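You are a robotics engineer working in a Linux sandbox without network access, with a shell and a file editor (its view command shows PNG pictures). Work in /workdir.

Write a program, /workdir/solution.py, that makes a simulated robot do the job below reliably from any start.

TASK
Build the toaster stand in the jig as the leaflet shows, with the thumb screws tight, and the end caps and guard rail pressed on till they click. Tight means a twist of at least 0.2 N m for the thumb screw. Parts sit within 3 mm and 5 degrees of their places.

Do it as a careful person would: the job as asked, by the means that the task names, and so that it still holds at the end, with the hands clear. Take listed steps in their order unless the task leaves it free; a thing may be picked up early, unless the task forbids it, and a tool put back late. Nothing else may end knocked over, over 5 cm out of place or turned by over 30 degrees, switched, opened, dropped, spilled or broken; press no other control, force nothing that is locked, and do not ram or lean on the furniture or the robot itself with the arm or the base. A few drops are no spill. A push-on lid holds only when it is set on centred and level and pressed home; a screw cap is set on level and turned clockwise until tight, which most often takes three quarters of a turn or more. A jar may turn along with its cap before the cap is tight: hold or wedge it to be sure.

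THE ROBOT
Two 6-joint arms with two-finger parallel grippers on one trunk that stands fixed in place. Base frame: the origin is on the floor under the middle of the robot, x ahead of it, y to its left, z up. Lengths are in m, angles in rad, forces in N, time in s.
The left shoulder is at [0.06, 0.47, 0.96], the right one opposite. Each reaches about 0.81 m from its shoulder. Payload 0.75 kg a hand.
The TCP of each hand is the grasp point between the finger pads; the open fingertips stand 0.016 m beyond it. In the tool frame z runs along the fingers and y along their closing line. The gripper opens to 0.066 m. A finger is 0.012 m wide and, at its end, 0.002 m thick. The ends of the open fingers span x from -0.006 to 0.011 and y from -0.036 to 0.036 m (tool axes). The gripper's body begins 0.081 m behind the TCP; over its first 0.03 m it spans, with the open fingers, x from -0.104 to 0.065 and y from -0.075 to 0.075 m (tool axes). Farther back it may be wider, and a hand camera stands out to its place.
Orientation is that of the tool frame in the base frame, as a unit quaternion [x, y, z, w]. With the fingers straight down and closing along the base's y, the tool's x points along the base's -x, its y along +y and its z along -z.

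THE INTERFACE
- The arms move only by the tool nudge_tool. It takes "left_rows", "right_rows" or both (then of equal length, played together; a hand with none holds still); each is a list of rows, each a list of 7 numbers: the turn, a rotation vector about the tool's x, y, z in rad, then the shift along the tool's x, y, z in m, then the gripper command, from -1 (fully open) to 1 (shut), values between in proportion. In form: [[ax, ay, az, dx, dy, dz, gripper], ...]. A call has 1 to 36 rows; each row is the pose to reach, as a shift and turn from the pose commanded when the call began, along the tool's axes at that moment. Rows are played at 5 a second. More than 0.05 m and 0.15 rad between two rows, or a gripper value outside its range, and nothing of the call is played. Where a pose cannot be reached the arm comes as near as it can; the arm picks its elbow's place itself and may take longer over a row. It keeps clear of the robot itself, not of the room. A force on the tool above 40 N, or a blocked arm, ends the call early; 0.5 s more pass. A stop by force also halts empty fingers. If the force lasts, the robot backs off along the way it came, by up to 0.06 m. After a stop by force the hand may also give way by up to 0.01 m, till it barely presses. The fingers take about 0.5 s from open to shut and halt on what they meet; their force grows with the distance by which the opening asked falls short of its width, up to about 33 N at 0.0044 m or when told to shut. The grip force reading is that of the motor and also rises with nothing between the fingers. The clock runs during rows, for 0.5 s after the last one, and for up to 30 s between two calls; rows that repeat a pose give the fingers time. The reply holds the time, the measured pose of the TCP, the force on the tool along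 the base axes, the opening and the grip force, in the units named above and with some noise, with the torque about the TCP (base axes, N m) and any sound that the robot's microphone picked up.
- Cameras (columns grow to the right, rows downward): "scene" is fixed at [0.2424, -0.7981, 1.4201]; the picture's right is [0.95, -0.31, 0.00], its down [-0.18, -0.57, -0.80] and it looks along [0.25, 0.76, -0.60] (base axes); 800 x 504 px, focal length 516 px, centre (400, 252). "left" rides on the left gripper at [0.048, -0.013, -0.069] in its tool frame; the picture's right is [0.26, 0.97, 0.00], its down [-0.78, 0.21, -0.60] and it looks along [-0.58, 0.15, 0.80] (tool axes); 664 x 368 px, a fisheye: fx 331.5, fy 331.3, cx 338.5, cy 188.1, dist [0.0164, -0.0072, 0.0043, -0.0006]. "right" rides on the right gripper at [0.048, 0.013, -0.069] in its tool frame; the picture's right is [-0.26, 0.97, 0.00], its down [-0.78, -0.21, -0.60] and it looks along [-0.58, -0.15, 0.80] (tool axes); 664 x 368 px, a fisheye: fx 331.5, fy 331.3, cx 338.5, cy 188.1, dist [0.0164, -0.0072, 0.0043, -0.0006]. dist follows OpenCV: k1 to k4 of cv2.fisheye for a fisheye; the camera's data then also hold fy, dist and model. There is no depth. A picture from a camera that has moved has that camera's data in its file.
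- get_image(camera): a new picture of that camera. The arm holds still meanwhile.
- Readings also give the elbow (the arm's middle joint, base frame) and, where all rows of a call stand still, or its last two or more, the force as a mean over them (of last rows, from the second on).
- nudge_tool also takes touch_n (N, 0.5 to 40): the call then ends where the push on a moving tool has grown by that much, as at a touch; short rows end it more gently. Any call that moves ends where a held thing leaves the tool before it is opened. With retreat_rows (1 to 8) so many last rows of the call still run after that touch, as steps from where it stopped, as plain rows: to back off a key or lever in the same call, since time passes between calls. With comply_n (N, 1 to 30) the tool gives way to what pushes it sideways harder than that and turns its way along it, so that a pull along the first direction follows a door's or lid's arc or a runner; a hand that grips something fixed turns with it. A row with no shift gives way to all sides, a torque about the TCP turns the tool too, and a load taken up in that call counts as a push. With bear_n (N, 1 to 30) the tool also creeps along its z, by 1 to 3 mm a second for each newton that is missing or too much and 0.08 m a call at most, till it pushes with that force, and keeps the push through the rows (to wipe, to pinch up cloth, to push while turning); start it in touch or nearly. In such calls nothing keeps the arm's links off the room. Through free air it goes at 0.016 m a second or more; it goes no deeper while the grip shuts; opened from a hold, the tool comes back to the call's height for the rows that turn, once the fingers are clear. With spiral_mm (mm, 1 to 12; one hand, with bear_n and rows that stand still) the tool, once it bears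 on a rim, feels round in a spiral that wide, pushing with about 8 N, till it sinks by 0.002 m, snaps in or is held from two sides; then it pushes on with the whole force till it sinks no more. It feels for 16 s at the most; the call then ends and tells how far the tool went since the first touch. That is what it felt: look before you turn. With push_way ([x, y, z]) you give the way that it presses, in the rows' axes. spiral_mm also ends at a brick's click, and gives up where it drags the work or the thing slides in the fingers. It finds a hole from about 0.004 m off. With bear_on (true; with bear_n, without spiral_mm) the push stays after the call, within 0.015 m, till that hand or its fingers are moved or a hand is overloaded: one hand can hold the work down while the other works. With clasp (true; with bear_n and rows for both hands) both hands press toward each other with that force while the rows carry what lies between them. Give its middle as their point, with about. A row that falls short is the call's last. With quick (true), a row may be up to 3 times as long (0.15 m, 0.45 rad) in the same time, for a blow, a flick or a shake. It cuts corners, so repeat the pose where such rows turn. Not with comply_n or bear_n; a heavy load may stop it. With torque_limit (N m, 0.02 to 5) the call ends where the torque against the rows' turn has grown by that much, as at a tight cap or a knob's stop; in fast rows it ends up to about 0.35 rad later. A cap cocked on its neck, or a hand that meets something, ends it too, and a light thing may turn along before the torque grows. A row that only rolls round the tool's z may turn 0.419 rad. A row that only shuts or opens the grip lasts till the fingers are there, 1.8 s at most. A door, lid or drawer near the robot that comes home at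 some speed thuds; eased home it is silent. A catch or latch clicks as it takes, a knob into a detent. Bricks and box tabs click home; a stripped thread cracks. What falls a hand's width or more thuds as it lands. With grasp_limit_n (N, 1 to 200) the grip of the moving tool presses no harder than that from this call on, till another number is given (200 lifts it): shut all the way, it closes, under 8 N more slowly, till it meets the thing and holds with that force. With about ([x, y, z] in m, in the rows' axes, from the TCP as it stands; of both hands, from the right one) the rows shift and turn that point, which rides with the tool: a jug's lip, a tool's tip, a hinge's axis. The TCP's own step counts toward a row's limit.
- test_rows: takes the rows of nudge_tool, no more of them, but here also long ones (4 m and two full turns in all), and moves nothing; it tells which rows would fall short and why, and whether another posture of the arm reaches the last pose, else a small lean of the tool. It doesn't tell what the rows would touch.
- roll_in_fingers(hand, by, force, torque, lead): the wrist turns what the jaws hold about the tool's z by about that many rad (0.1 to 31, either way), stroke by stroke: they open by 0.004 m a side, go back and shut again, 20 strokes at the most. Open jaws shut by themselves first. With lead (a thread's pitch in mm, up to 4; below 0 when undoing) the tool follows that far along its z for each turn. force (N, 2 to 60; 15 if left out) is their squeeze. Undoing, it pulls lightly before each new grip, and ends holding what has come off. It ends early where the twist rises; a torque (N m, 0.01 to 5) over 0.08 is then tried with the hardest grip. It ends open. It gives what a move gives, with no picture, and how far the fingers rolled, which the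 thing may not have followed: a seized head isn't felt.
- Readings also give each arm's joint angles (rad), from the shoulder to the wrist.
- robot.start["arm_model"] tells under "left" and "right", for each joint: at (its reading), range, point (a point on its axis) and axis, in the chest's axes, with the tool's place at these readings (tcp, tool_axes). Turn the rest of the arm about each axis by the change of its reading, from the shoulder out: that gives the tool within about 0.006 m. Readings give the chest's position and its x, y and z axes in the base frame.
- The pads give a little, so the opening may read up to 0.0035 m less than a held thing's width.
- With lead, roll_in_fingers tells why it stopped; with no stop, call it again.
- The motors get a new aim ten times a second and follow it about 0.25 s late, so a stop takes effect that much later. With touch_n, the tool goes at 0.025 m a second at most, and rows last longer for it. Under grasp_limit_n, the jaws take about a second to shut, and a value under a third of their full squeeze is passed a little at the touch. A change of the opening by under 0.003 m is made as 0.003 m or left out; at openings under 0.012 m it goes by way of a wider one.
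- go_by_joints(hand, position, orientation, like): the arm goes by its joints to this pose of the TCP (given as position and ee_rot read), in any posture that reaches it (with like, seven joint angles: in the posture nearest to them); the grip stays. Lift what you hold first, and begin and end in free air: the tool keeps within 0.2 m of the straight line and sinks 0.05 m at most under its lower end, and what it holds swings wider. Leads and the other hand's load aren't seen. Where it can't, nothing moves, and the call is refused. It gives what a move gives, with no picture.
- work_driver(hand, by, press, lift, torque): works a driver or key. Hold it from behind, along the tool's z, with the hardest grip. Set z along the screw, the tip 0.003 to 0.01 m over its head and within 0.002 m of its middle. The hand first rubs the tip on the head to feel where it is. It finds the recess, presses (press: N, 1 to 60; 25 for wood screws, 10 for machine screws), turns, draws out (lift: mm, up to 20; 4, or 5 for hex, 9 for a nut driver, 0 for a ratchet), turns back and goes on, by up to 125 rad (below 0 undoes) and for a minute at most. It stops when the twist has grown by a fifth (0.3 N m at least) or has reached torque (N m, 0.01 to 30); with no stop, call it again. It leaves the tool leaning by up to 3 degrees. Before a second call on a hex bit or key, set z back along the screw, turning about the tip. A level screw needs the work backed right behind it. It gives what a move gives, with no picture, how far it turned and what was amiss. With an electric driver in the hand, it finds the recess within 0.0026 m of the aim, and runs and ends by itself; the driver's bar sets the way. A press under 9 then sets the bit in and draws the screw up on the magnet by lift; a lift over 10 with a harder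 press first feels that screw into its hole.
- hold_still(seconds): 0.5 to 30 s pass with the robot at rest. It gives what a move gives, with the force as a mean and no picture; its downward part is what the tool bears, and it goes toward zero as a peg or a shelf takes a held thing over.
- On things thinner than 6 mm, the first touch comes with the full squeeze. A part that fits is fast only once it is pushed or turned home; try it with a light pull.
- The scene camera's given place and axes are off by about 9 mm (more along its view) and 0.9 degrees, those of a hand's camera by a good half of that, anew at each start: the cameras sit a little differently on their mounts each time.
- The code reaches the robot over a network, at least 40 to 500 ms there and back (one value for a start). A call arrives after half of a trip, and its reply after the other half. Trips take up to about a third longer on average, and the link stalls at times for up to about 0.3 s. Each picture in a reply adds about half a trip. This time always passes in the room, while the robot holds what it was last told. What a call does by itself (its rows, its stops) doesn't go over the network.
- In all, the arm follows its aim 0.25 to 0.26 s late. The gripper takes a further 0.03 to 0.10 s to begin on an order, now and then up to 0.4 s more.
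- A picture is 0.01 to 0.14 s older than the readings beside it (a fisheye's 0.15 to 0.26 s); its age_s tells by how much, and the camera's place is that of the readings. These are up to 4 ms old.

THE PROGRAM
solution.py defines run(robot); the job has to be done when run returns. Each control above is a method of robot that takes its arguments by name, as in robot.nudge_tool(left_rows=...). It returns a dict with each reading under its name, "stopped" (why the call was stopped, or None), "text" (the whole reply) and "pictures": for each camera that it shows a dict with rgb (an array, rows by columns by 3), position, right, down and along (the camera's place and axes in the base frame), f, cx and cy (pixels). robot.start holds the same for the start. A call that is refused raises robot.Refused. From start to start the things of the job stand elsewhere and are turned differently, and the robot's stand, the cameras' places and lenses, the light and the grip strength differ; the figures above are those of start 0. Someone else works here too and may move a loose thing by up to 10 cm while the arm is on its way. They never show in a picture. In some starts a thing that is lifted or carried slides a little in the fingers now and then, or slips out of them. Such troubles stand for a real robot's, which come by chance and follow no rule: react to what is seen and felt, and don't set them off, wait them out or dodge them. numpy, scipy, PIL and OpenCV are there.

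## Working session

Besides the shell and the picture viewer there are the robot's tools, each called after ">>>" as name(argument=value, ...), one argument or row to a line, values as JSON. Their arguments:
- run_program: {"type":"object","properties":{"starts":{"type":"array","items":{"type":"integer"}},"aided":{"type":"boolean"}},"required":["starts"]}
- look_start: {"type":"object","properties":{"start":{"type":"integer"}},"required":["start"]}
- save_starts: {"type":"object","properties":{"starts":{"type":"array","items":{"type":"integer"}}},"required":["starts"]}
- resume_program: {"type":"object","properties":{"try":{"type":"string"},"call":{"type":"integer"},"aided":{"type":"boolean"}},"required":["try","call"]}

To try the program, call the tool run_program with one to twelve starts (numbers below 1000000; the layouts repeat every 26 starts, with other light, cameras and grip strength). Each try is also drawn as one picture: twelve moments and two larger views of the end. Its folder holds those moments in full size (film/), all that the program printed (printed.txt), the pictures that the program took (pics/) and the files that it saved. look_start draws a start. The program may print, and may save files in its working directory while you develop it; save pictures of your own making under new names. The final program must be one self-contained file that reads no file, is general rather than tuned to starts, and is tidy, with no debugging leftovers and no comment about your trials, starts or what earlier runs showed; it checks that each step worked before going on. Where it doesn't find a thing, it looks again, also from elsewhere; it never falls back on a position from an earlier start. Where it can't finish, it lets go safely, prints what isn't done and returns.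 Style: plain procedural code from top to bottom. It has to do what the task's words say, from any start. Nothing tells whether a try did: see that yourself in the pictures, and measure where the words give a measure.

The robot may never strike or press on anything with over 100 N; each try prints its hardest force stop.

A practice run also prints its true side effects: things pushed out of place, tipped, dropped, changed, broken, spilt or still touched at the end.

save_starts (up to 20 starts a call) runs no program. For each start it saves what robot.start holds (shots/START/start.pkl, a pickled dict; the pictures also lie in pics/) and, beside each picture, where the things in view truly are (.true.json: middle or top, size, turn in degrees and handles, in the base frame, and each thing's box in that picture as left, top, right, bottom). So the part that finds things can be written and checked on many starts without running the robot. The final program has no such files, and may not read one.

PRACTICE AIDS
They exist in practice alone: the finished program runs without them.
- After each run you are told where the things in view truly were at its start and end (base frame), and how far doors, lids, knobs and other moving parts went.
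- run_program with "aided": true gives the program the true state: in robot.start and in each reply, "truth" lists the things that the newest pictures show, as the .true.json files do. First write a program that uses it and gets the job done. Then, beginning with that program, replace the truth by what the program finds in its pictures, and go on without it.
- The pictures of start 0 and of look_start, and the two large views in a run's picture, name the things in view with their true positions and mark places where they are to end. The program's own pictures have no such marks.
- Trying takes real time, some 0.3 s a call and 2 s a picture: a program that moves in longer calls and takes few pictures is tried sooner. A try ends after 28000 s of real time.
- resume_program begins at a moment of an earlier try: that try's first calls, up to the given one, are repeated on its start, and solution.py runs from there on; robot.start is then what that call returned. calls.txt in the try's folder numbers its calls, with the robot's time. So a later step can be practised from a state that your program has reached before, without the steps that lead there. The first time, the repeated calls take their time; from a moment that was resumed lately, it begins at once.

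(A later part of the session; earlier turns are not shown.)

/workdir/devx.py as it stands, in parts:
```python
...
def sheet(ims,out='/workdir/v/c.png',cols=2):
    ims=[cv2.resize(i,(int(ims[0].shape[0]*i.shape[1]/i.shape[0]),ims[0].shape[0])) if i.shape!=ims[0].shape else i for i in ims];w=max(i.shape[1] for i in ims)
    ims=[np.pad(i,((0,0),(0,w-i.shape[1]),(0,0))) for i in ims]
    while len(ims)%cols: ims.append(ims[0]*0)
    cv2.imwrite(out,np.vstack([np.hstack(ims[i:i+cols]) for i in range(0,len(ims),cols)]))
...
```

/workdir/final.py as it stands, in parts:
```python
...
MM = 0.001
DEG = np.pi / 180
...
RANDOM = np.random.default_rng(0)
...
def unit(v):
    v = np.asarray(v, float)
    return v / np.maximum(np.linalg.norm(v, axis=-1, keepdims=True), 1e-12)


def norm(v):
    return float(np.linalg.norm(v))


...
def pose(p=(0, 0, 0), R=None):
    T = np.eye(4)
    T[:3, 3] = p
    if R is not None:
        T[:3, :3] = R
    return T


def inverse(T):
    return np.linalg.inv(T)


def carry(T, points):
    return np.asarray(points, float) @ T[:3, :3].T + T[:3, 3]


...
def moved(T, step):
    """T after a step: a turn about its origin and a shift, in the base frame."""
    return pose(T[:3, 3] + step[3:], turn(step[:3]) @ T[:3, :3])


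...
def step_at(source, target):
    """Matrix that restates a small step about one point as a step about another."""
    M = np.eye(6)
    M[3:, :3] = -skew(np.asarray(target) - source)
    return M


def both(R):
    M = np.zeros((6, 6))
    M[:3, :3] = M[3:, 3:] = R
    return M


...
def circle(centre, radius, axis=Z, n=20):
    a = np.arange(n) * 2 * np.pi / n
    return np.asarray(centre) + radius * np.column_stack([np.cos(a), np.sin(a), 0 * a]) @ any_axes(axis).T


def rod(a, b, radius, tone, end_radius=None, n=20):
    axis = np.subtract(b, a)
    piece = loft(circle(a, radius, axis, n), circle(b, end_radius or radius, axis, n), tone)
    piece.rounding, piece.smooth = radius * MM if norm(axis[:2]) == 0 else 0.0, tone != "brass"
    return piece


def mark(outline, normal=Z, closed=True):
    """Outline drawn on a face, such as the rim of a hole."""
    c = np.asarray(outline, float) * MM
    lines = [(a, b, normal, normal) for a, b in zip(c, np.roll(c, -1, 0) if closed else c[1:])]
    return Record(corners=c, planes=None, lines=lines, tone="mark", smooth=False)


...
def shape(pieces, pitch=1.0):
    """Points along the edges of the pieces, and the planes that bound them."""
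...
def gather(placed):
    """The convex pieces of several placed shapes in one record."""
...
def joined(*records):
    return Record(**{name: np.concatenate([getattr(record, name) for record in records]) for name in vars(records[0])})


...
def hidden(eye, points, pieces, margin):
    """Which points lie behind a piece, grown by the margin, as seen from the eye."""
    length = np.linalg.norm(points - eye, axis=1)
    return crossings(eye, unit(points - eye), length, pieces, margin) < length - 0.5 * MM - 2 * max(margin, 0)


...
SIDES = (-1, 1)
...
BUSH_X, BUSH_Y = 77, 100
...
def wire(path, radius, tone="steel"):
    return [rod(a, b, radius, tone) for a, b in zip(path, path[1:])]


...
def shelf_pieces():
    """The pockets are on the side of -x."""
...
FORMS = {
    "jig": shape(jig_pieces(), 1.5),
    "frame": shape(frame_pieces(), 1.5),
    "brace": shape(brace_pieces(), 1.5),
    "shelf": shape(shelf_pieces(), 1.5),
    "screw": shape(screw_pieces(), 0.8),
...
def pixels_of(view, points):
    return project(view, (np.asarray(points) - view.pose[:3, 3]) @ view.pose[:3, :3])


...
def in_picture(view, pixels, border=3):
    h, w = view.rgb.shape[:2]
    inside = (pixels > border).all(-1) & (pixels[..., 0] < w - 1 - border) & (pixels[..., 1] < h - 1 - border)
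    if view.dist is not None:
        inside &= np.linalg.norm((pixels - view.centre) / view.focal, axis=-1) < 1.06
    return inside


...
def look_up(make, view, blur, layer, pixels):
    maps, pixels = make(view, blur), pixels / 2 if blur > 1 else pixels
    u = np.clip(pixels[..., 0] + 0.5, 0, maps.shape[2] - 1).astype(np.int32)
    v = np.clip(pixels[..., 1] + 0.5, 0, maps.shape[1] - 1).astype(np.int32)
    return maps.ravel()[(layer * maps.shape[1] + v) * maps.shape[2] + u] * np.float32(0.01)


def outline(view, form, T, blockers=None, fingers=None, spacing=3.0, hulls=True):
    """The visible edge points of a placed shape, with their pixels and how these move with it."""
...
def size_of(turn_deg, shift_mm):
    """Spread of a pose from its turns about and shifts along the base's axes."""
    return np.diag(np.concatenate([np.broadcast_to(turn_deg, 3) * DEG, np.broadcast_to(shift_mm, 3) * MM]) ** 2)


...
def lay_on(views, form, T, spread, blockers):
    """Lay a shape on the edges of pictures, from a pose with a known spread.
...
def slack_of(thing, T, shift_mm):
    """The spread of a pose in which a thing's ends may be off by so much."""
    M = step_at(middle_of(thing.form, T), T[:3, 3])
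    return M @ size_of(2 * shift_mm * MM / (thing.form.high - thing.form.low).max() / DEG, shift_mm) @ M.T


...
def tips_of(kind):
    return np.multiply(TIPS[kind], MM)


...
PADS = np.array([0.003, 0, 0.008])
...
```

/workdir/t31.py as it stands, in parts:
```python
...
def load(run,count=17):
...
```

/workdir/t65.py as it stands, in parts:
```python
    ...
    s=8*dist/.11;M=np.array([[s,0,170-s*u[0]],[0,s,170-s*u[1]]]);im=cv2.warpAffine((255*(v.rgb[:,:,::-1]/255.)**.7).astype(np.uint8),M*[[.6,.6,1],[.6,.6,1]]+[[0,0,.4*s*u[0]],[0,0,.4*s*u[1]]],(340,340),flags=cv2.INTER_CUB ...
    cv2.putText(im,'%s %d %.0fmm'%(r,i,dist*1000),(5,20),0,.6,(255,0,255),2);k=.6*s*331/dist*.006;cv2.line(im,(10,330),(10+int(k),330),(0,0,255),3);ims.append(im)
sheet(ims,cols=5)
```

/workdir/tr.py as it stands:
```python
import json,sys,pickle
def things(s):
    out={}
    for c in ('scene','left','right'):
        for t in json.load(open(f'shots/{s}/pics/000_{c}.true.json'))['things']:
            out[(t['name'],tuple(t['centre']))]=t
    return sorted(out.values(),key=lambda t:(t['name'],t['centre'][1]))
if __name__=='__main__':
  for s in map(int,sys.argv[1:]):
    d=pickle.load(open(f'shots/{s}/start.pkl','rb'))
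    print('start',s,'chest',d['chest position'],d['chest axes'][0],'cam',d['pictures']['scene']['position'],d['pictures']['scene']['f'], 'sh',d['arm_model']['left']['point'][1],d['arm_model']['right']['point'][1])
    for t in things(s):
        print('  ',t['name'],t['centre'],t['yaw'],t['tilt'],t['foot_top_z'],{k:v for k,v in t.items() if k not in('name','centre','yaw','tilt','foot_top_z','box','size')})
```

```bash
cd /workdir; cat src/j_grasp.py
```

```text
# ---------------------------------------------------------------- choosing grips

MARGINS, LEAST_MARGIN = (0.009, 0.005), 0.0028
BACK_OFF = 0.04
PICK_LIFTS = {"frame": 0.04, "brace": 0.035, "shelf": 0.04, "screw": 0.035, "cap": 0.03, "rail": 0.04, "hook": 0.035}
GRIPS = {}


def pinches(centre, closing, approach, width, tilts, depths, cost=0.0):
    """Grips across a place of a thing (mm), leaning by each tilt about the closing line, either way round."""
    found = []
    for tilt, side, depth in itertools.product(tilts, SIDES, depths):
        R = axes_from(turn(closing * tilt * DEG) @ approach, side * closing)
        found.append((pose((centre - R @ (3, 0, depth)) * MM, R), width * MM, cost + 0.012 * max(depth - 6, 0) ** 2))
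    return found


def pinches_of(kind):
    fan, half, ring = range(-90, 91, 10), range(-60, 61, 15), range(-180, 180, 10)
    if kind == "jig":
        return [pinches((-POST_X, y * FRAME_Y, z), axis, -Z, 28, fan, [6, 10]) for y in SIDES for z in (32, 39) for axis in (X, Y)]
    if kind == "frame":
        top = [pinches((x, 0, 162.5), Y, -Z, 15, fan, [3]) for x in range(-60, 61, 15)]
        return top + [pinches((x, 0, 162.5), Z, y * Y, 15, half, [3], 0.5) for x in (-65, -22, 22, 65) for y in SIDES]
    if kind == "brace":
        flat = [pinches((x, 0, 0), Y, -Z, 15, np.arange(-60, 61, 7.5), [6, 10]) for x in range(-60, 61, 10)]
        corners = [pinches((x, 0, 0), turn(X * roll * DEG) @ Y, turn(X * roll * DEG) @ -Z, 21.1, range(-40, 41, 10), [4, 7],
                           0.8 + (x / 60) ** 2) for x in range(-80, 81, 20) for roll in (-50, -41, 41, 50)]
        return flat + corners + [pinches((x, 0, 5), Y, -Z, 15, [0], [13], 2.0) for x in (-20, 0, 20)]
    if kind == "shelf":
        tilts = (*range(-25, 26, 5), -60, -45, -35, 35, 45, 60)
        pocket = [pinches((-97.3, 0, z), X, -Z, 14.6, tilts, [9], 0.15 * (z - 13)) for z in (13, 14, 15)]
        return pocket + [pinches((-91, y, 9), Z, X, 18, half, [-8]) for y in (-38, -32, -25, 25, 32, 38)]
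    if kind == "rail":
        return [pinches((x, 0, 61), turn(X * roll * DEG) @ Y, turn(X * roll * DEG) @ -Z, 6, half, [6, 14],
                        0.4 * (abs(roll) < 40) + (x / 80) ** 2) for x in range(-60, 61, 30) for roll in range(-90, 91, 15)]
    if kind == "screw":
        knob = [pinches((0, 0, 21), turn(Z * a * DEG) @ X, -Z, 25.2, ring, [6, 10]) for a in range(0, 180, 15)]
        brim = [pinches((10.5 * np.cos(a), 10.5 * np.sin(a), 21), Z, -np.array([np.cos(a), np.sin(a), 0]), 12, [0], [14.5], 1.2)
                for a in np.arange(0, 360, 10) * DEG]
        return knob + brim + [pinches((0, 0, 7), axis, -Z, 14, ring, [10], 1.5) for axis in (X, Y)]
    if kind == "cap":
        sides = [pinches((0, 0, 10), axis, -Z, 21.8, ring, [8, 11]) for axis in (X, Y)]
        corners = [pinches((0, 0, z), turn(Z * a * DEG) @ X, -Z, 30.4, range(-85, 86, 5), [7, 11], 0.8 + 0.05 * (z + abs(a % 90 - 45)))
                   for a in (35, 45, 55, 125, 135, 145) for z in (10, 14)]
        return sides + corners + [pinches((0, 0, 9), Z, X, 18, range(0, 360, 15), [9], 1.0)]
    head = [pinches((-5, 0, z), axis, -Z, width, ring, [9, 11, 13], 0.15 * (z - 7)) for axis, width in ((X, 19.2), (Y, 13.8)) for z in (7, 9)]
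    shank = [pinches((-11, 0, -25), turn(Z * a * DEG) @ X, -Z, 3, range(0, 360, 20), [13], 1.5) for a in range(0, 180, 30)]
    ends = [pinches((x, y, -1.75), Z, X, 29.5, ring, [12], 0.7 - 0.1 * x + 0.1 * abs(y)) for x in (0, -3) for y in (-2.5, 0, 2.5)]
    brink = [pinches((-5, 0, z), X, side * Y, 19.2, range(-40, 41, 10), [17.5], 0.5) for side in SIDES for z in (5, 8)]
    return head + shank + ends + brink + [pinches((-17, 0, -38), Y, Z, 3, range(0, 360, 15), [9], 1.0)]


def grips_of(kind):
    """The poses of the tool on a thing, in the thing's axes, with their widths and how little each is liked."""
    if kind not in GRIPS:
        tools, widths, costs = map(np.array, zip(*itertools.chain(*pinches_of(kind))))
        clear = np.ones(len(tools), bool)
        for arm, back in itertools.product(world.arms.values(), (0, 0.012, 0.025)):
            balls = hand_at(arm, backed(tools, back), widths + 2 * MARGINS[-1])
            clear &= gap_to(balls.reshape(-1, 4), FORMS[kind], np.eye(4)).reshape(len(tools), -1).min(1) > 1.5 * MM
        GRIPS[kind] = Record(tools=tools[clear], widths=widths[clear], costs=costs[clear])
    return GRIPS[kind]


def backed(T, distance):
    return T @ pose((0, 0, -distance))


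def raised(T, height):
    return pose(height * Z) @ T


def drawn_forth(T):
    """The shelf's pose when it has been drawn toward the robot and away from the frame beside it."""
    ahead = carry(inverse(things_of("jig")[0].pose), T[:3, 3])[0]
    return T @ pose((0.018, -np.clip(ahead + 0.121, 0.04, 0.06) * np.sign(T[0, 1]), 0))


def tipping(T):
    """The shelf's poses as the side with the pockets is raised about the other, and then all of it."""
    starts = [T @ pose((-0.018 * min(1, k / 5), 0, 0)) for k in range(17)]
    poses = [turned(start, 4 * k * DEG * T[:3, 1], carry(start, (0.085, 0, 0))) for k, start in enumerate(starts)]
    return np.array(poses + [raised(poses[-1], 0.04)])


def hand_at(arm, tools, openings):
    """The balls of a hand for many poses, each with its own opening."""
    balls = placed_balls(tools, hand_balls(arm, 0))
    sides = np.repeat([0.5, -0.5, 0], [len(FINGER_BALLS), len(FINGER_BALLS), len(body_balls(1))])
    balls[..., :3] += sides[:, None] * (tools[:, :3, 1] * openings[:, None])[:, None]
    return balls


def reach_cost(arm, mass, *stages):
    """How hard it is for an arm to take a load through poses that lie near each other; infinite if it can't."""
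    q = joints_for(arm, np.array(stages), true_shoulder(arm)) - arm.errors[OFFSETS]
    room = leeway(q).min(0)
    cost = 0.6 * ramp(room, 0.3, 0) ** 2 + 1.2 * ramp(q[0, ..., 2], 1.2, 0.42) ** 2 + 0.5 * ramp(q[0, ..., 4], 0.6, 0.15)
    usable = (room > 0.04 - 0.025 * world.boldness) & (np.ptp(q, axis=0).max(-1) < 1) & (q[0, ..., 2] > least_bend(mass))
    return np.where(usable, cost + ramp(q[0, ..., 2] - least_bend(mass), 0.4, 0) ** 2, np.inf)


def way_cost(thing, a, b):
    """How long the way between joint angles is; on a very long one the shelf would be rolled over."""
    return (0.5 + 8 * thing.mass) * joint_span(a, b) + 20 * (thing.kind == "shelf") * ramp(np.abs(a - b).max(-1), 2.3, 3)


def room_cost(arm, tools, widths, lift, placed):
    """How tight it is for the hand to get to these poses and lift from them, and the margin to open the fingers by."""
    def gap(chosen, poses, openings):
        return np.concatenate([room_gap(hand_at(arm, poses[part], openings[part]), placed)
                               for part in np.array_split(chosen, len(chosen) // 300 + 1)]) + 0.8 * MM * world.boldness

    margins = np.array(MARGINS + (LEAST_MARGIN,) * (world.boldness > 0))
    gaps, free = np.full((len(margins), len(tools)), -1.0), np.arange(len(tools))
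    for k in reversed(range(len(margins))):
        gaps[k, free] = gap(free, tools, widths + 2 * margins[k])
        free = free[gaps[k, free] > 0]
    free = np.nonzero(gaps[-1] > 0)[0]
    if len(free):
        links = chain(arm, joints_for(arm, tools[free], true_shoulder(arm)), true_shoulder(arm))
        others = [room_gap(link_balls(links), placed) - 8 * MM]
        others += [gap(free, backed(tools, back), widths + 2 * margins[-1]) for back in (0.012, 0.025, BACK_OFF)]
        others += [gap(free, raised(tools, share * lift), widths) for share in (0, 0.5, 1)]
        gaps[:, free] = np.minimum(gaps[:, free], np.min(others, 0))
    costs = np.where(gaps > 0.3 * MM, 2.5 * ramp(gaps, 7 * MM, 0) ** 2 + 0.3 * ramp(gaps, 0.025, 0), np.inf)
    costs += np.array([0, 0.3, 1.8])[:len(margins), None]
    return costs.min(0), margins[costs.argmin(0)]


def costs_at(arm, thing, grips, poses, lift, chosen=None, load=None):
    """For each pose of a thing and each grip, how hard it is to take it or leave it there, and the fingers' margin."""
    poses = np.array(poses)[:, None]
    tools = poses @ grips.tools
    costs = reach_cost(arm, thing.mass if load is None else load, tools, raised(tools, lift), backed(tools, BACK_OFF))
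    costs += weight_cost(thing, poses, grips.tools)
    if chosen is not None:
        costs[:, ~chosen] = np.inf
    margins, (i, k) = np.zeros(costs.shape), np.nonzero(costs < 9)
    if len(i):
        keys = np.round(np.column_stack([tools[i, k, :3].reshape(-1, 12), grips.widths[k]]) * 2000 + 0.123)
        _, first, same = np.unique(keys, axis=0, return_index=True, return_inverse=True)
        yielding = [other for other in world.things if world.boldness > 1 and other.kind in SMALL and not other.done]
        room, margin = room_cost(arm, tools[i, k][first], grips.widths[k][first], lift, obstacles([thing, *yielding]))
        margins[i, k] = margin[same]
        costs[i, k] += room[same]
    return np.where(margins > 0, costs, np.inf), margins


def lies_loose(thing):
    """Whether it is a small thing that does not stand in a hole."""
    places = usual_places(thing.kind) if thing.kind in ("screw", "hook") else []
    return thing.kind in SMALL and not thing.lodged and all(apart_from(place(thing), T) > 4 * MM for T in places)


def costs_of_taking(arm, thing, grips):
    """For each grip, how hard it is to take a thing from where it rests, the fingers' margin and the joints after it."""
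    T, lift = place(thing), 0.003 if thing.kind == "shelf" or lies_loose(thing) else PICK_LIFTS[thing.kind]
    (costs,), (margins,) = costs_at(arm, thing, grips, [T], lift, load=min(thing.mass, 0.2))
    if thing.kind == "brace" and not thing.lodged:
        costs[grips.widths > 16 * MM] = np.inf
    if thing.kind == "shelf":
        tools, T = tipping(T)[:, None] @ grips.tools, tipping(T)[-1]
        costs += reach_cost(arm, 0.2, tools[:-1], tools[1:]).max(0) + reach_cost(arm, thing.mass, tools[-1]) - 1
        gaps = np.min([room_gap(hand_at(arm, each, grips.widths), obstacles([thing])) for each in tools[2::2]], 0)
        costs += np.where(grips.widths < 16 * MM, 9 * ramp(gaps, 0.008, 0), np.inf)
    return Record(costs=costs + grips.costs, margins=margins, q=readings_for(arm, T @ grips.tools))


def costs_of_leaving(arm, thing, grips, goals, lift, chosen=None):
    """For each grip, how hard it is to leave a thing at the easiest of some goals, that goal, the margin and the joints."""
    poses = np.array([goal.pose for goal in goals])
    costs, margins = costs_at(arm, thing, grips, poses, lift, chosen)
    costs += [[goal.cost] for goal in goals]
    if thing.kind == "shelf":
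        costs[:, grips.widths < 16 * MM] = np.inf
    best = costs.argmin(0)
    return Record(costs=costs.min(0), goals=[goals[k] for k in best], margins=margins[best, np.arange(len(best))],
                  q=readings_for(arm, poses[best] @ grips.tools))


def grip_of(arm, grips, k, margin):
    return Record(arm=arm, tool=grips.tools[k], width=grips.widths[k], cost=grips.costs[k], margin=margin)


def cheapest(plans):
    return min((plan for plan in plans if plan and np.isfinite(plan.cost)), key=lambda plan: plan.cost, default=None)


def drawing_plan(thing, poses, chosen=None):
    """The easiest grip by which to draw a thing through some poses without lifting it, or None."""
    grips, plans = grips_of(thing.kind), []
    for arm in world.arms.values():
        costs, margins = costs_at(arm, thing, grips, poses, 0.006, chosen, load=0.2)
        total = costs.sum(0) + grips.costs
        grip = grip_of(arm, grips, total.argmin(), margins[:, total.argmin()].min())
        plans.append(Record(way="draw", cost=total.min(), first=grip, last=grip, to=Record(pose=poses[-1])))
    return cheapest(plans)


def raking_plan(thing):
    """The easiest way to drag a thing out of a nook under the tips of the shut fingers, or None."""
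    T, placed, plans = place(thing), obstacles([thing]), []
    middle = carry(T, (-0.005, 0, 0.0065)) if thing.kind == "hook" else middle_of(thing.form, T)
    top, balls = np.append(middle[:2], carry(T, thing.form.corners)[:, 2].max()), placed_balls(raised(T, 2 * MM), thing.form.balls)
    shifts = 0.03 * spin(np.arange(24) * np.pi / 12, 2)[:, :, 0]
    moving = balls + np.pad(shifts, ((0, 0), (0, 1)))[:, None, None] * np.linspace(0.25, 1, 4)[:, None, None]
    probes = np.pad((top + shifts)[:, None] + np.outer((0.005, 0.02, 0.035, 0.05), Z), ((0, 0), (0, 0), (0, 1)))
    merits = gaps_to(probes.reshape(-1, 4), placed).reshape(len(shifts), -1).mean(1) + 2 * np.minimum(room_gap(moving, placed), 0).sum(1)
    shift = shifts[np.argmax(merits - np.maximum(place(things_of("jig")[0])[0, 3] - 0.25 - (top + shifts)[:, 0], 0))]
    tools = [pose(top, turn(a * DEG * Z) @ turn(tilt * DEG * axis) @ turn(np.pi * Y)) @ pose((-0.004, 0, -0.016))
             for a in range(0, 360, 15) for tilt in range(-50, 51, 10) for axis in (X, Y)]
    for arm in world.arms.values():
        touching = np.array(tools)
        tips = hand_at(arm, touching, np.zeros(len(tools)))
        touching[:, :3, 3] += top - tips[np.arange(len(tools)), (tips[..., 2] - tips[..., 3]).argmin(1), :3] + MM * Z
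        ends = pose(shift) @ touching
        costs = reach_cost(arm, 0, touching, ends, backed(touching, BACK_OFF)) + RANDOM.random(len(tools)) + touching[:, 2, 2]
        for poses in (touching, ends):
            costs += room_cost(arm, poses, np.full(len(tools), -2 * LEAST_MARGIN), 0.005, placed)[0]
        grip = Record(arm=arm, tool=inverse(T) @ touching[costs.argmin()], margin=0)
        plans.append(Record(way="rake", cost=20 + costs.min(), first=grip, last=grip, to=Record(pose=shifted(T, shift))))
    return cheapest(plans)


def some_of(costs, count):
    """A mixed choice of the cheaper grips, as a mask."""
    chosen = np.zeros(len(costs), bool)
    chosen[np.argsort(costs - RANDOM.gumbel(size=len(costs)))[:count]] = True
    return chosen & np.isfinite(costs)


def hands_apart(giver, taker, grips, a, b):
    """For pairs of grips on one thing, how near the two hands come to each other."""
    sets = []
    for arm, chosen in ((giver, a), (taker, b)):
        openings = grips.widths[chosen] + 2 * MARGINS[-1]
        balls = hand_at(arm, grips.tools[chosen], openings - MARGINS[-1])[:, ::2]
        sets.append((balls, hand_at(arm, backed(grips.tools[chosen], 0.015), openings)[:, 1::2]))
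    ours, theirs = (np.concatenate(pair, 1).astype(np.float32) for pair in sets)
    flat = theirs.reshape(-1, 4)
    return np.array([((cdist(flat[:, :3], balls[:, :3]) - balls[:, 3]).min(1) - flat[:, 3]).reshape(len(b), -1).min(1)
                     for balls in ours])


def hand_over_plan(thing, grips, giver, start, end):
    """The cheapest way to pass a thing to the other hand: its cost, both grips' numbers and the pose in the air."""
    taker = other_arm(giver)
    a, b = (np.nonzero(some_of(each.costs, 45 if thing.mass < HEAVY else 14))[0] for each in (start, end))
    if not len(a) or not len(b):
        return np.inf, None, None, None
    gaps = hands_apart(giver, taker, grips, a, b)
    pairs = start.costs[a, None] + end.costs[b] + np.where(gaps > 3 * MM, 2 * ramp(gaps, 0.025, 0) ** 2, np.inf)
    count = min(5000, 1200000 // pairs.size, 60000 // len(a))
    poses = np.tile(np.eye(4), (count, 1, 1, 1))
    if thing.kind == "shelf":
        yaws, leans, rolls = RANDOM.uniform((25, 60, -10), (120, 90, 10), (count, 3)).T * DEG
        poses[:, 0, :3, :3] = spin(-giver.sign * yaws, 2) @ spin(leans, 1) @ spin(rolls, 2)
        poses[:, 0, :3, 3] = RANDOM.uniform((0.24, -0.08, 0.98), (0.38, 0.08, 1.2), (count, 3))
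    else:
        leans = Rotation.from_rotvec(RANDOM.normal(size=(count, 3)) * (1, 1, 0) * (0.8 if thing.mass < 0.08 else 0.1))
        poses[:, 0, :3, :3] = spin(RANDOM.uniform(-np.pi, np.pi, count), 2) @ leans.as_matrix()
        poses[:, 0, :3, 3] = RANDOM.uniform((0.3, -0.15, 0.9), (0.52, 0.15, 1.15), (count, 3))
    poses[:, 0, :3, 3] -= poses[:, 0, :3, :3] @ grips.tools[a, :3, 3].mean(0)
    poses = poses[room_gap(placed_balls(poses[:, 0], thing.form.balls), obstacles([thing])) > 0.03]
    ours, theirs = (reach_cost(arm, min(thing.mass, 0.42), poses @ tools, backed(poses @ tools, BACK_OFF))
                    + care * weight_cost(thing, poses, tools) + way_cost(thing, readings_for(arm, poses @ tools), q)
                    for arm, tools, q, care in ((giver, grips.tools[a], start.q[a], 3 + 30 * (thing.kind == "shelf")),
                                                (taker, grips.tools[b], end.q[b], 3)))
    total = pairs + ours[:, :, None] + theirs[:, None] + 2 * poses[:, :, 2, 3, None] - 2
    for h, i, k in zip(*np.unravel_index(np.argsort(total, None)[:300:3], total.shape)):
        if np.isfinite(total[h, i, k]):
            balls = [arm_balls(arm, true_links(arm, readings_for(arm, poses[h, 0] @ grips.tools[n])), 0.03)
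                     for arm, n in ((giver, a[i]), (taker, b[k]))]
            forearms = min(ball_gap(balls[0][-6:], balls[1]), ball_gap(balls[1][-6:], balls[0]))
            if min(forearms, room_gap(np.vstack(balls), obstacles([thing]))) > 0.025:
                return total[h, i, k], a[i], b[k], poses[h, 0]
    return np.inf, None, None, None


def floor_spots():
    """Points on the small tray's floor and on the mounted shelf, where a small thing can be laid."""
    grids = {"small tray": ((8, 24, 40), range(-145, 146, 29), [8.4]), "shelf": ((-55, -25, 5), range(-96, 97, 32), [4])}
    floors = things_of("small tray") + mounted("shelf")
    return [spot for floor in floors for spot in carry(place(floor), np.multiply(list(itertools.product(*grids[floor.kind])), MM))]


def laid_at(thing, spots, turns):
    """Poses of a thing, turned so, with its middle over these spots and its lowest point on them; and the room round it."""
    corners = thing.form.corners @ np.swapaxes(turns, 1, 2)
    poses = np.tile(np.eye(4), (len(spots), 1, 1))
    poses[:, :3, :3], poses[:, :3, 3] = turns, spots - (corners.min(1) + np.ptp(corners, axis=1) * (0.5, 0.5, 0))
    above, beside = (room_gap(placed_balls(raised(poses, height), thing.form.balls), obstacles([thing])) for height in (0.012, 0.004))
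    return poses, above, beside


def stations_for(thing):
    """Free poses in which a brace can be laid on its tray, or a small thing on a floor, to be taken anew."""
    others = [(other.form, place(other)) for other in world.things if other.kind == thing.kind and not in_hand(other)]
    rests = {"cap": [np.eye(3), turn(np.pi / 2 * X), turn(-np.pi / 2 * X), turn(np.pi / 2 * Y), turn(-np.pi / 2 * Y)],
             "hook": RESTS["hook"][1:], "screw": [turn(69 * DEG * axis) for axis in (X, Y, -X, -Y)]}.get(thing.kind)
    poses, spots = [], np.array(floor_spots())
    if thing.kind == "brace" and not thing.lodged:
        poses = [T @ pose(R=turn(yaw * Z)) for T in usual_places("brace") for yaw in (0, np.pi)]
    elif rests and len(spots):
        turns = spin(RANDOM.uniform(0, 2 * np.pi, 700), 2) @ np.array(rests)[RANDOM.integers(len(rests), size=700)]
        poses, above, beside = laid_at(thing, spots[RANDOM.integers(len(spots), size=700)], turns)
        poses = poses[(above > 9 * MM) & (beside > 2 * MM)][:130]
    return [Record(pose=T, seat=None, cost=2.0 * thing.moves + 3 * (thing.kind == "hook" and T[2, 2] < -0.9)) for T in poses
            if not others or room_gap(placed_balls(T, thing.form.balls), others) > 8 * MM]


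def stops_on_the_way(thing, grips, stops, ends):
    """Those of some resting places from which a thing goes most easily to its goal, with the cost of that."""
    poses = [stop.pose for stop in stops]
    onward = np.min([(costs_at(arm, thing, grips, poses, 0.03, some_of(ends[arm.name].costs, 25))[0] + ends[arm.name].costs).min(1)
                     for arm in world.arms.values()], 0)
    return [Record(**{**vars(stops[k]), "pose": raised(stops[k].pose, drop), "cost": stops[k].cost + onward[k] + 250 * drop})
            for k in np.argsort(onward)[:40] if np.isfinite(onward[k])
            for drop in ((0, 0.003, 0.007) if in_hand(thing) and not stops[k].seat else (0,))]


def plan_move(thing, goals, lodgings, shunned):
    """The next leg of the easiest way of a thing to one of its goals, or None: two grips and what lies between."""
    grips, arms, holder = grips_of(thing.kind), list(world.arms.values()), in_hand(thing)
    if holder:
        grips = joined(Record(tools=inverse(thing.pose)[None], widths=[holder.width], costs=[holder.grip_cost]), grips)
    starts, ends, plans = {}, {}, []
    for arm in arms:
        if holder:
            costs = np.where((np.arange(len(grips.costs)) == 0) & (arm is holder), grips.costs, np.inf)
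            starts[arm.name] = Record(costs=costs, margins=np.full(len(costs), MARGINS[-1]), q=np.tile(arm.q, (len(costs), 1)))
        else:
            starts[arm.name] = costs_of_taking(arm, thing, grips)
        ends[arm.name] = costs_of_leaving(arm, thing, grips, goals, DEPTHS[thing.kind] + 0.012)
        ends[arm.name].costs += 2 * grips.costs
        for grip in shunned:
            if grip.arm is arm and arm is not holder:
                (ends if holder else starts)[arm.name].costs += 2 * ramp(abs(grips.tools - grip.tool).max((1, 2)), 0.6, 0)
    if not any(np.isfinite(end.costs).any() for end in ends.values()):
        return None
    if not any(np.isfinite(start.costs).any() for start in starts.values()):
        return raking_plan(thing) if world.boldness and thing.raked < 3 and thing.kind in (*SMALL, "brace") else None

    def carrying(way, arm, end, more):
        start = starts[arm.name]
        total = start.costs + end.costs + way_cost(thing, start.q, end.q) + more
        k = total.argmin()
        return Record(way=way, cost=total[k], first=grip_of(arm, grips, k, start.margins[k]),
                      last=grip_of(arm, grips, k, end.margins[k]), to=end.goals[k])

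    def handing(arm, end):
        cost, a, b, T = hand_over_plan(thing, grips, arm, starts[arm.name], end)
        if T is not None:
            return Record(way="hand over", cost=cost + (3 if thing.kind in SMALL else 1.5), to=Record(pose=T),
                          first=grip_of(arm, grips, a, starts[arm.name].margins[a]), last=grip_of(other_arm(arm), grips, b, end.margins[b]))

    def good_enough():
        return cheapest(plans) and cheapest(plans).cost < 3 + 2 * bool(holder)

    plans += [carrying("direct", arm, ends[arm.name], -grips.costs) for arm in arms]
    if not good_enough():
        plans += [handing(arm, ends[other_arm(arm).name]) for arm in arms]
    stops = [] if good_enough() or not goals[0].seat else stations_for(thing) + lodgings
    stops = stops and stops_on_the_way(thing, grips, stops, ends)
    if stops:
        plans += [carrying("stop", arm, costs_of_leaving(arm, thing, grips, stops, 0.03, some_of(starts[arm.name].costs, 40)), 0)
                  for arm in arms]
    if stops and not cheapest(plans):
        chosen = some_of(grips.costs, 250)
        plans += [handing(arm, costs_of_leaving(other_arm(arm), thing, grips, stops[:20], 0.03, chosen)) for arm in arms]
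    if world.boldness and not holder and thing.kind in SMALL:
        anyhow = {name: Record(**vars(start), goals=goals[:1] * len(grips.costs)) for name, start in starts.items()}
        plans += [carrying("set aside", arm, anyhow[arm.name], 15) for arm in arms]
    return cheapest(plans)
```

```bash
cd /workdir; cat > t66.py <<'EOF'
# fit rail model parameters
exec(open('/workdir/final.py').read());exec(open('/workdir/devx.py').read())
def trace(*a): pass
D=pickle.load(open('v/rail_views.pkl','rb'))
def make(r=3,span=100,top=61,bend=12,tip=0,taper=0,tipr=2):
    b=[(span-bend+bend*np.cos(a),0,top-bend+bend*np.sin(a)) for a in np.linspace(0,np.pi/2,4)]
    half=[(span,0,tip+taper)]+b
    p=wire(half+[(-x,y,z) for x,y,z in half[::-1]],r)
    if taper: p+=[rod((s*span,0,tip+taper),(s*span,0,tip),r,'steel',tipr) for s in SIDES]
    return shape(p,1.5)
def slip(d,T,k):
    tool=d['tool'];roll=step_at(carry(tool,PADS),T[:3,3])@np.append(T[:3,0],np.zeros(3))
    M=step_at(carry(tool,PADS),T[:3,3])@both(tool[:3,:3])
    return k*k*(M@size_of((1.2,3.5,1.2),(2.5,0.8,2.5))@M.T+np.outer(roll,roll)*(5*DEG)**2)
def fine(sights,spread,count):
    values, vectors = np.linalg.eigh(spread);root = vectors * np.sqrt(np.maximum(values, 0))
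    steps=RANDOM.normal(size=(count,6))@root.T
    def score(steps,blur):
        out=0
        for view,line in sights:
            layer = np.round(np.arctan2(line.normal[:, 1], line.normal[:, 0]) / (np.pi / 8)).astype(int) % 8
            px=line.pixels.astype(np.float32)+np.tensordot(steps.astype(np.float32),line.motion.astype(np.float32),(1,2))
            out=out+look_up(edge_maps,view,blur,layer,px).sum(1)
        return out
    s=np.concatenate([score(p,2) for p in np.array_split(steps,count//2000)])
    return steps[np.argsort(-s)]
def near(d,form,T,k):
    th=Record(form=form);views=[v for v in d['views'].values()]
    for scale in (1,.05): T=moved(T,lay_on(views,form,T,scale*slip(d,T,k),d['blockers'])[0])
    fits,counts=np.transpose([lay_on([v],form,T,slack_of(th,T,.4),d['blockers'])[2:] for v in views])
    return Record(pose=T,fit=fits@counts/counts.sum(),merit=(fits-.4)@counts,fits=fits,counts=counts)
if __name__=='__main__':
    f0=make()
    for d in D:
        T=d['T'];others=[v for v in d['views'].values() if v.camera!=d['hand']]
        sights=[(v,outline(v,f0,T,joined(gather([(f0,T)]),d['blockers']),v.hulls,8)) for v in others];sights=[s for s in sights if len(s[1].index)]
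        steps=fine(sights,slip(d,T,1),30000)
        best=max((near(d,f0,moved(T,s),.2) for s in steps[:4]),key=lambda e:e.merit);d['best']=best.pose
        print(d['run'],'%.2f'%best.fit,np.round(best.fits,2),flush=True)
    pickle.dump(D,open('v/rail_views.pkl','wb'))
    for kw in [{},dict(r=2.5),dict(r=2.75),dict(r=3.25),dict(span=99.5),dict(span=100.5),dict(span=101),dict(bend=9),dict(bend=15),dict(bend=6),dict(tip=2),dict(tip=-2),dict(taper=4),dict(taper=4,tip=2)]:
        f=make(**kw);R=[near(d,f,d['best'],.15) for d in D]
        print(kw,'%.3f'%np.mean([r.fit for r in R]),'%.0f'%np.mean([r.merit for r in R]),np.round([r.fit for r in R],2),flush=True)
EOF
time python t66.py
```

```text
038_start122 0.76 [0.74 0.75 0.79 0.75 0.62 0.89 0.73]
038_start124 0.71 [0.37 0.68 0.82 0.7  0.82 0.76]
038_start127 0.77 [0.55 0.69 0.75 0.75 0.82 0.82 0.91 0.8 ]
038_start120 0.88 [0.97 0.92 0.87 0.88 0.9  0.87 0.83 0.79]
038_start114 0.72 [0.46 0.72 0.79 0.74 0.87 0.66 0.7  0.79]
035_start96 0.74 [0.72 0.79 0.7  0.79]
035_start101 0.67 [0.47 0.77 0.61 0.85]
035_start99 0.85 [0.79 0.94 0.89 0.75]
035_start100 0.79 [0.76 0.83 0.7  0.86]
035_start102 0.83 [0.71 0.93 0.93 0.81]
035_start94 0.82 [0.81 0.84 0.73 0.89]
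035_start98 0.88 [0.88 0.89 0.84 0.93]
{} 0.787 176 [0.76 0.71 0.77 0.88 0.72 0.75 0.68 0.85 0.79 0.83 0.81 0.89]
{'r': 2.5} 0.775 175 [0.78 0.71 0.8  0.83 0.74 0.79 0.69 0.77 0.81 0.79 0.79 0.81]
{'r': 2.75} 0.781 178 [0.76 0.71 0.77 0.86 0.75 0.74 0.67 0.83 0.8  0.82 0.81 0.85]
{'r': 3.25} 0.757 161 [0.72 0.69 0.78 0.83 0.69 0.71 0.67 0.8  0.75 0.78 0.81 0.85]
{'span': 99.5} 0.779 173 [0.76 0.7  0.76 0.87 0.73 0.73 0.67 0.84 0.79 0.82 0.81 0.87]
{'span': 100.5} 0.782 174 [0.75 0.7  0.75 0.87 0.73 0.76 0.68 0.84 0.79 0.84 0.8  0.87]
{'span': 101} 0.782 173 [0.75 0.72 0.74 0.87 0.73 0.75 0.69 0.85 0.8  0.83 0.82 0.84]
{'bend': 9} 0.769 172 [0.75 0.71 0.74 0.84 0.74 0.73 0.67 0.82 0.78 0.79 0.8  0.87]
{'bend': 15} 0.774 173 [0.75 0.69 0.75 0.87 0.72 0.72 0.67 0.84 0.77 0.82 0.8  0.87]
{'bend': 6} 0.760 167 [0.72 0.71 0.73 0.83 0.72 0.72 0.7  0.81 0.74 0.77 0.8  0.87]
{'tip': 2} 0.780 173 [0.75 0.71 0.76 0.86 0.72 0.73 0.67 0.83 0.8  0.82 0.81 0.88]
{'tip': -2} 0.776 179 [0.75 0.71 0.76 0.86 0.73 0.74 0.68 0.85 0.78 0.82 0.8  0.85]
{'taper': 4} 0.782 183 [0.77 0.72 0.76 0.86 0.73 0.74 0.66 0.85 0.8  0.82 0.81 0.88]
{'taper': 4, 'tip': 2} 0.779 179 [0.76 0.71 0.76 0.87 0.73 0.74 0.67 0.85 0.79 0.8  0.81 0.85]
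real	0m14.987s
user	0m14.703s
sys	0m0.196s
```

```bash
cd /workdir; ls runs/038_start120 | head -20; ls runs/038_start120/film | head -3; ls runs | tail -30 | tr '\n' ' '; python tr.py 16 | head -20
```

```text
calls.pkl
calls.txt
ck
film
film.png
log.txt
printed.txt
snap
solution.py
00_0s.png
01_101s.png
02_216s.png
035_start101 035_start102 035_start103 035_start111 035_start90 035_start94 035_start95 035_start96 035_start97 035_start98 035_start99 036_start101 036_start90 036_start91 036_start94 036_start95 036_start98 037_start91 038_start106 038_start112 038_start114 038_start116 038_start120 038_start121 038_start122 038_start123 038_start124 038_start127 038_start129 038_start137 start 16 chest [-0.0002, 0.0002, 0.9601] [1.0, 0.0, 0.0] cam [ 0.0174 -1.1346  1.7224] 692.4 sh [0.06, 0.47, 0.0] [0.06, -0.47, 0.0]
   assembly jig [0.603, -0.24, 0.764] -90.0 0 [0.74, 0.788] {}
   cross brace [0.518, -0.556, 0.764] 0.0 0 [0.757, 0.772] {}
   cross brace [0.518, -0.512, 0.764] 0.0 0 [0.757, 0.772] {}
   cross brace [0.443, -0.477, 0.764] 1.0 4 [0.749, 0.78] {}
   end cap [0.361, -0.272, 0.758] -90.0 0 [0.749, 0.767] {}
   guard rail [0.523, 0.215, 0.781] 0.0 0 [0.749, 0.813] {}
   side frame [0.518, -0.675, 0.851] 90.0 0 [0.749, 0.954] {}
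   side frame [0.518, -0.61, 0.851] 90.0 0 [0.749, 0.954] {}
   steel shelf [0.523, 0.072, 0.77] 0.0 0 [0.761, 0.779] {}
   thumb screw [0.361, -0.087, 0.77] -90.0 0 [0.751, 0.79] {}
   thumb screw [0.404, -0.081, 0.758] -130.0 69 [0.737, 0.779] {}
   utensil hook [0.447, -0.428, 0.745] 169.0 83 [0.735, 0.756] {}
   utensil hook [0.401, -0.353, 0.754] 63.0 83 [0.744, 0.765] {}
   utensil hook [0.406, -0.284, 0.754] 11.0 83 [0.744, 0.765] {}
   utensil hook [0.457, -0.244, 0.768] 0.0 180 [0.74, 0.797] {}
   utensil hook [0.333, -0.129, 0.752] 11.0 78 [0.731, 0.774] {}
```

```bash
cd /workdir; cat > t67.py <<'EOF'
# bush offsets relative to filter's shelf
exec(open('/workdir/t66.py').read().split("if __name__")[0])
bush=shape([rod((0,0,4),(0,0,17),5.7,'steel')],.5)
sh=shape([p for p in shelf_pieces() if not p.smooth],1.5)
res={-1:[],1:[]};c=[]
for d in D:
    S=d['shelf'];views=list(d['views'].values());out=[]
    bl=gather([(sh,S),(FORMS['rail'],d['best'])])
    for s in SIDES:
        T=S@pose((BUSH_X*MM,s*BUSH_Y*MM,0))
        st,told,fit,n=lay_on(views,bush,T,size_of(.01,(1.5,1.5,.3)),bl);e=S[:3,:3].T@st[3:]/MM
        tip=carry(d['best'],tips_of('rail'));tip=carry(inverse(S),tip);tip=tip[np.argmax(s*tip[:,1])]/MM-(BUSH_X,s*BUSH_Y,17)
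        res[s].append(e);out+=[np.round(e,1),'%.2f'%fit,n,np.round(tip,1)]
        for i,v in d['views'].items():
            p=carry(T,(0,0,.017));u=pixels_of(v,p);w=p-v.pose[:3,3]
            if in_picture(v,u,25) and not hidden(v.pose[:3,3],p[None],v.hulls,2*MM)[0] and abs(unit(w)[2])>.6: c.append((norm(w),d['run'][9:],i,v,u))
    print(d['run'],d['hand'],*out)
for s in SIDES: print(s,np.median(res[s],0))
c.sort(key=lambda x:x[0]);ims=[]
for dist,r,i,v,u in c[:15]:
    s=8*dist/.11;M=np.array([[s,0,170-s*u[0]],[0,s,170-s*u[1]]]);im=cv2.warpAffine((255*(v.rgb[:,:,::-1]/255.)**.7).astype(np.uint8),M*[[.6,.6,1],[.6,.6,1]]+[[0,0,.4*s*u[0]],[0,0,.4*s*u[1]]],(340,340),flags=cv2.INTER_CUBIC)
    cv2.putText(im,'%s %d %.0fmm'%(r,i,dist*1000),(5,20),0,.6,(255,0,255),2);k=.6*s*331/dist*.006;cv2.line(im,(10,330),(10+int(k),330),(0,0,255),3);ims.append(im)
sheet(ims,cols=5)
EOF
python t67.py
```

```text
038_start122 left [ 1.3 -0.9 -0. ] 0.66 74 [ 1.9  3.6 10.4] [ 1.2 -0.2  0.1] 0.85 45 [-6.3  3.4 15.6]
038_start124 right [0.4 0.2 0.1] 0.69 38 [ 4.3 -2.7 21.7] [1.1 1.5 0. ] 0.73 62 [ 1.6 -2.9 14.5]
038_start127 left [0.5 0.6 0.1] 0.70 84 [1.5 5.  6.3] [0.7 0.6 0.2] 0.84 37 [-0.4  5.   5.3]
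038_start120 right [ 1.7 -0.9  0.2] 0.87 72 [4.3 0.1 9.6] [ 0.9 -0.8  0.2] 0.76 94 [4.8 0.1 8.8]
038_start114 right [ 1.1 -1.8  0.2] 0.72 61 [-3.1 -1.8  9.6] [ 1.2 -0.6 -0.1] 0.63 81 [ 2.3 -1.9  9.5]
035_start96 left [ 0.   0.6 -0. ] 0.62 21 [ 1.3  3.4 13.1] [ 0.9 -0.   0. ] 0.83 11 [-1.6  3.4 16.3]
035_start101 left [-0.3 -0.2 -0. ] 0.85 15 [9.3 0.3 8.6] [ 0.3  0.2 -0. ] 0.82 23 [10.6  0.3  9.5]
035_start99 left [ 0.8  0.8 -0. ] 0.65 44 [4.5 6.2 6.2] [0.2 0.5 0. ] 0.72 11 [ 1.5  5.9 17.7]
035_start100 right [ 1.2 -0.4  0.1] 0.77 18 [-0.1  1.6 10.1] [ 0.2  0.5 -0.1] 0.79 24 [ 0.9  1.6 13.1]
035_start102 right [ 1.  -0.6  0.2] 0.89 25 [ 3.9 -1.   8.7] [0. 0. 0.] 0.00 0 [ 5.3 -1.   6.7]
035_start94 right [0.5 0.2 0. ] 0.70 27 [-4.1  2.9 13.1] [ 0.2  0.2 -0. ] 0.62 22 [-4.7  2.8 16. ]
035_start98 right [ 1.1 -0.1  0.1] 0.83 29 [ 3.4 -3.8  9.2] [ 0.6 -0.5  0.2] 0.79 33 [ 3.9 -3.8 10.2]
-1 [ 0.906 -0.13   0.095]
1 [0.636 0.079 0.013]
```

View /workdir/v/c.png

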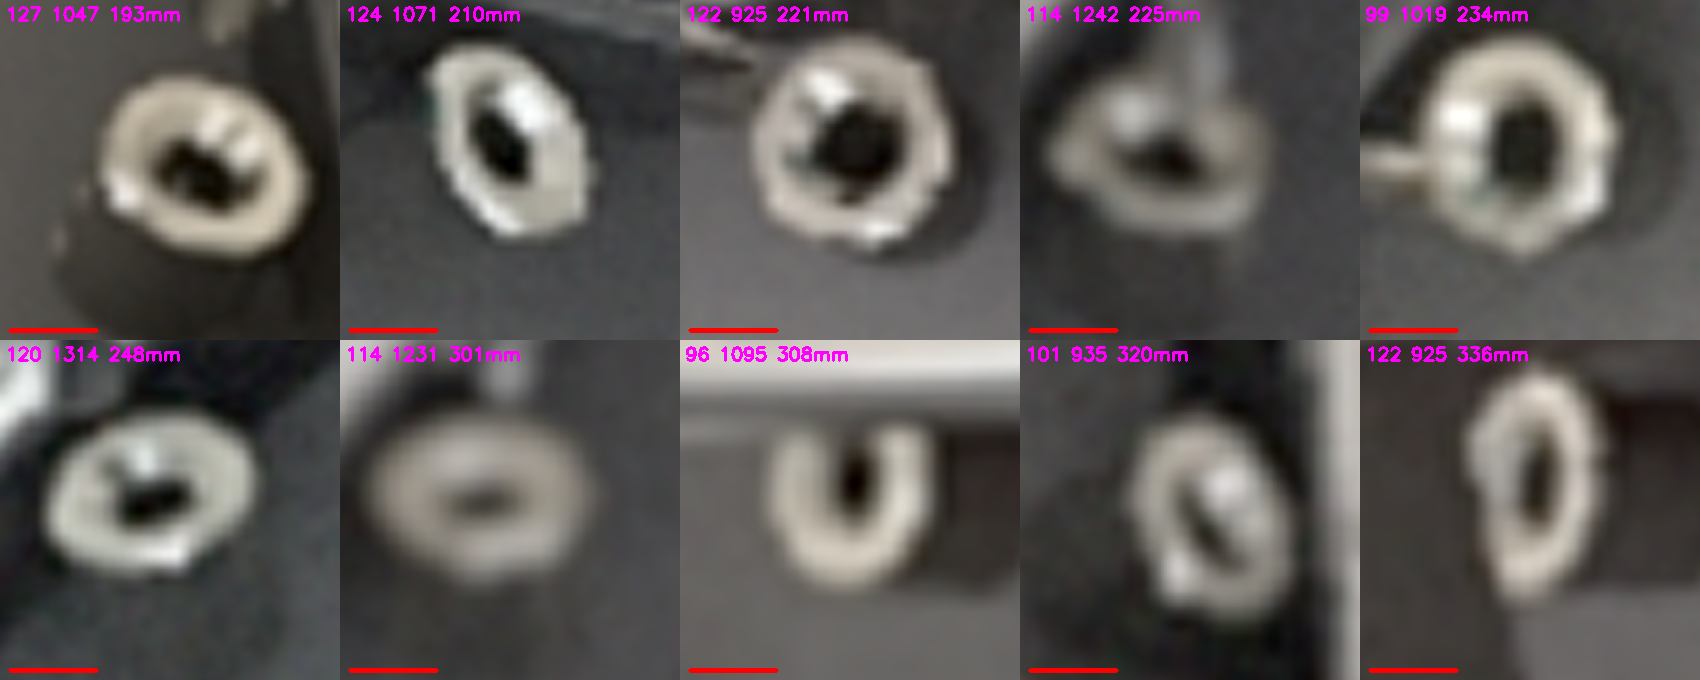

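```bash
cd /workdir; cat > t68.py <<'EOF'
exec(open('/workdir/t66.py').read().split("if __name__")[0])
sh=shape([p for p in shelf_pieces() if not p.smooth],1.5)
def ev(R=6.5,lo=14,hi=17,x=78,hole=0,hz=15,body=0):
    p=[rod((0,0,lo),(0,0,hi),R,'steel')]
    if body: p.append(rod((0,0,4),(0,0,lo),body,'plain'))
    bush=shape(p,.5);F=[];E=[];N=[]
    for d in D:
        S=d['shelf'];bl=gather([(sh,S),(FORMS['rail'],d['best'])])
        for s in SIDES:
            T=S@pose((x*MM,s*BUSH_Y*MM,0))
            for v in d['views'].values():
                st,told,fit,n=lay_on([v],bush,T,size_of(.01,(.8,.8,.5)),bl)
                if n: F.append(fit);N.append(n);E.append((told[3:,3:],told[3:,3:]@st[3:],S))
    A=sum(S[:3,:3].T@a@S[:3,:3] for a,b,S in E);b=sum(S[:3,:3].T@b for a,b,S in E)
    print(R,lo,hi,x,'fit %.3f'%np.average(F,weights=N),sum(N),np.round(np.linalg.solve(A,b)/MM,2),flush=True)
ev(5.7,4,17,77);ev(5.7,4,17,78)
for R in (5.7,6.2,6.7,7.2): ev(R)
for lo,hi in ((15,17),(16,17),(12,17),(14,16),(15,18),(16,18),(13,16),(14,18)): ev(6.5,lo,hi)
EOF
python t68.py
```

```text
5.7 4 17 77 fit 0.744 951 [ 0.29  0.13 -0.02]
5.7 4 17 78 fit 0.751 951 [-0.06  0.05 -0.03]
5.7 14 17 78 fit 0.654 457 [-0.11 -0.02  0.22]
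6.2 14 17 78 fit 0.686 612 [0.56 0.31 0.1 ]
6.7 14 17 78 fit 0.696 678 [0.77 0.16 0.15]
7.2 14 17 78 fit 0.684 758 [0.61 0.13 0.26]
6.5 15 17 78 fit 0.733 396 [ 0.51 -0.15  0.5 ]
6.5 16 17 78 fit 0.855 516 [ 0.54 -0.04  0.64]
6.5 12 17 78 fit 0.670 385 [ 0.43 -0.15  0.15]
6.5 14 16 78 fit 0.659 397 [ 0.29  0.11 -0.04]
6.5 15 18 78 fit 0.773 658 [0.74 0.01 0.16]
6.5 16 18 78 fit 0.887 391 [ 0.64 -0.01  0.38]
6.5 13 16 78 fit 0.624 661 [ 0.27  0.17 -0.15]
6.5 14 18 78 fit 0.703 632 [ 0.54 -0.06  0.14]
```

```bash
cd /workdir; cat > t68.py <<'EOF'
exec(open('/workdir/t66.py').read().split("if __name__")[0])
sh=shape([p for p in shelf_pieces() if not p.smooth],1.5)
def ev(R=6.5,hi=18,x=78.6,y=100,hole=0,hz=15):
    p=[rod((0,0,4),(0,0,hi-.1),R-.2,'plain'),mark(circle((0,0,hi),R))]
    bush=shape(p,.5);F=[];E={-1:[],1:[]};N=[]
    for d in D:
        S=d['shelf'];bl=gather([(sh,S),(FORMS['rail'],d['best'])])
        for s in SIDES:
            T=S@pose((x*MM,s*y*MM,0))
            for v in d['views'].values():
                st,told,fit,n=lay_on([v],bush,T,size_of(.01,(1.5,1.5,1)),bl)
                if n: F.append(fit);N.append(n);E[s].append((told[3:,3:],told[3:,3:]@st[3:],S))
    o=[]
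    for s in SIDES:
        A=sum(S[:3,:3].T@a@S[:3,:3] for a,b,S in E[s]);b=sum(S[:3,:3].T@b for a,b,S in E[s]);o.append(np.round(np.linalg.solve(A,b)/MM,2))
    print(R,hi,x,'fit %.3f'%np.average(F,weights=N),sum(N),*o,flush=True)
for R in (6,6.3,6.6,6.9,7.2,7.5): ev(R)
for hi in (17,18,19): ev(6.8,hi,79)
EOF
python t68.py; grep -n "BUSH" src/*.py | cut -c1-170
```

```text
6 18 78.6 fit 0.875 516 [0.14 0.68 0.39] [ 0.33 -0.43  0.35]
6.3 18 78.6 fit 0.878 563 [0.27 0.15 0.28] [ 0.39 -0.07  0.1 ]
6.6 18 78.6 fit 0.907 591 [ 0.24 -0.24 -0.01] [ 0.37  0.13 -0.15]
6.9 18 78.6 fit 0.939 652 [ 0.29 -0.23 -0.15] [ 0.33  0.1  -0.31]
7.2 18 78.6 fit 0.948 695 [ 0.29 -0.21 -0.18] [ 0.31  0.01 -0.34]
7.5 18 78.6 fit 0.933 780 [ 0.17 -0.21 -0.14] [ 0.24  0.05 -0.29]
6.8 17 79 fit 0.926 642 [ 0.07 -0.05  0.55] [0.05 0.01 0.48]
6.8 18 79 fit 0.928 634 [-0.02 -0.23 -0.14] [ 0.03  0.06 -0.24]
6.8 19 79 fit 0.900 636 [-0.13 -0.42 -0.66] [-0.07  0.23 -0.78]
src/b_forms.py:12:BUSH_X, BUSH_Y = 77, 100
src/b_forms.py:49:                   rod((BUSH_X, side * BUSH_Y, 4), (BUSH_X, side * BUSH_Y, 17), 5.7, "steel")]
src/b_forms.py:85:    bushes = [rod((x * BUSH_Y, 143, 8.3), (x * BUSH_Y, 143, 29), 8, "wood") for x in SIDES]
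src/k_seats.py:9:        "rail": [(x * BUSH_Y, 0, 0) for x in SIDES], "hook": oblong(0, 0, 2.7, 5.1, -16.5)}
src/k_seats.py:56:        return [seat(kind, "guard rail", shelf, (BUSH_X, 0, 4), 90)]
```

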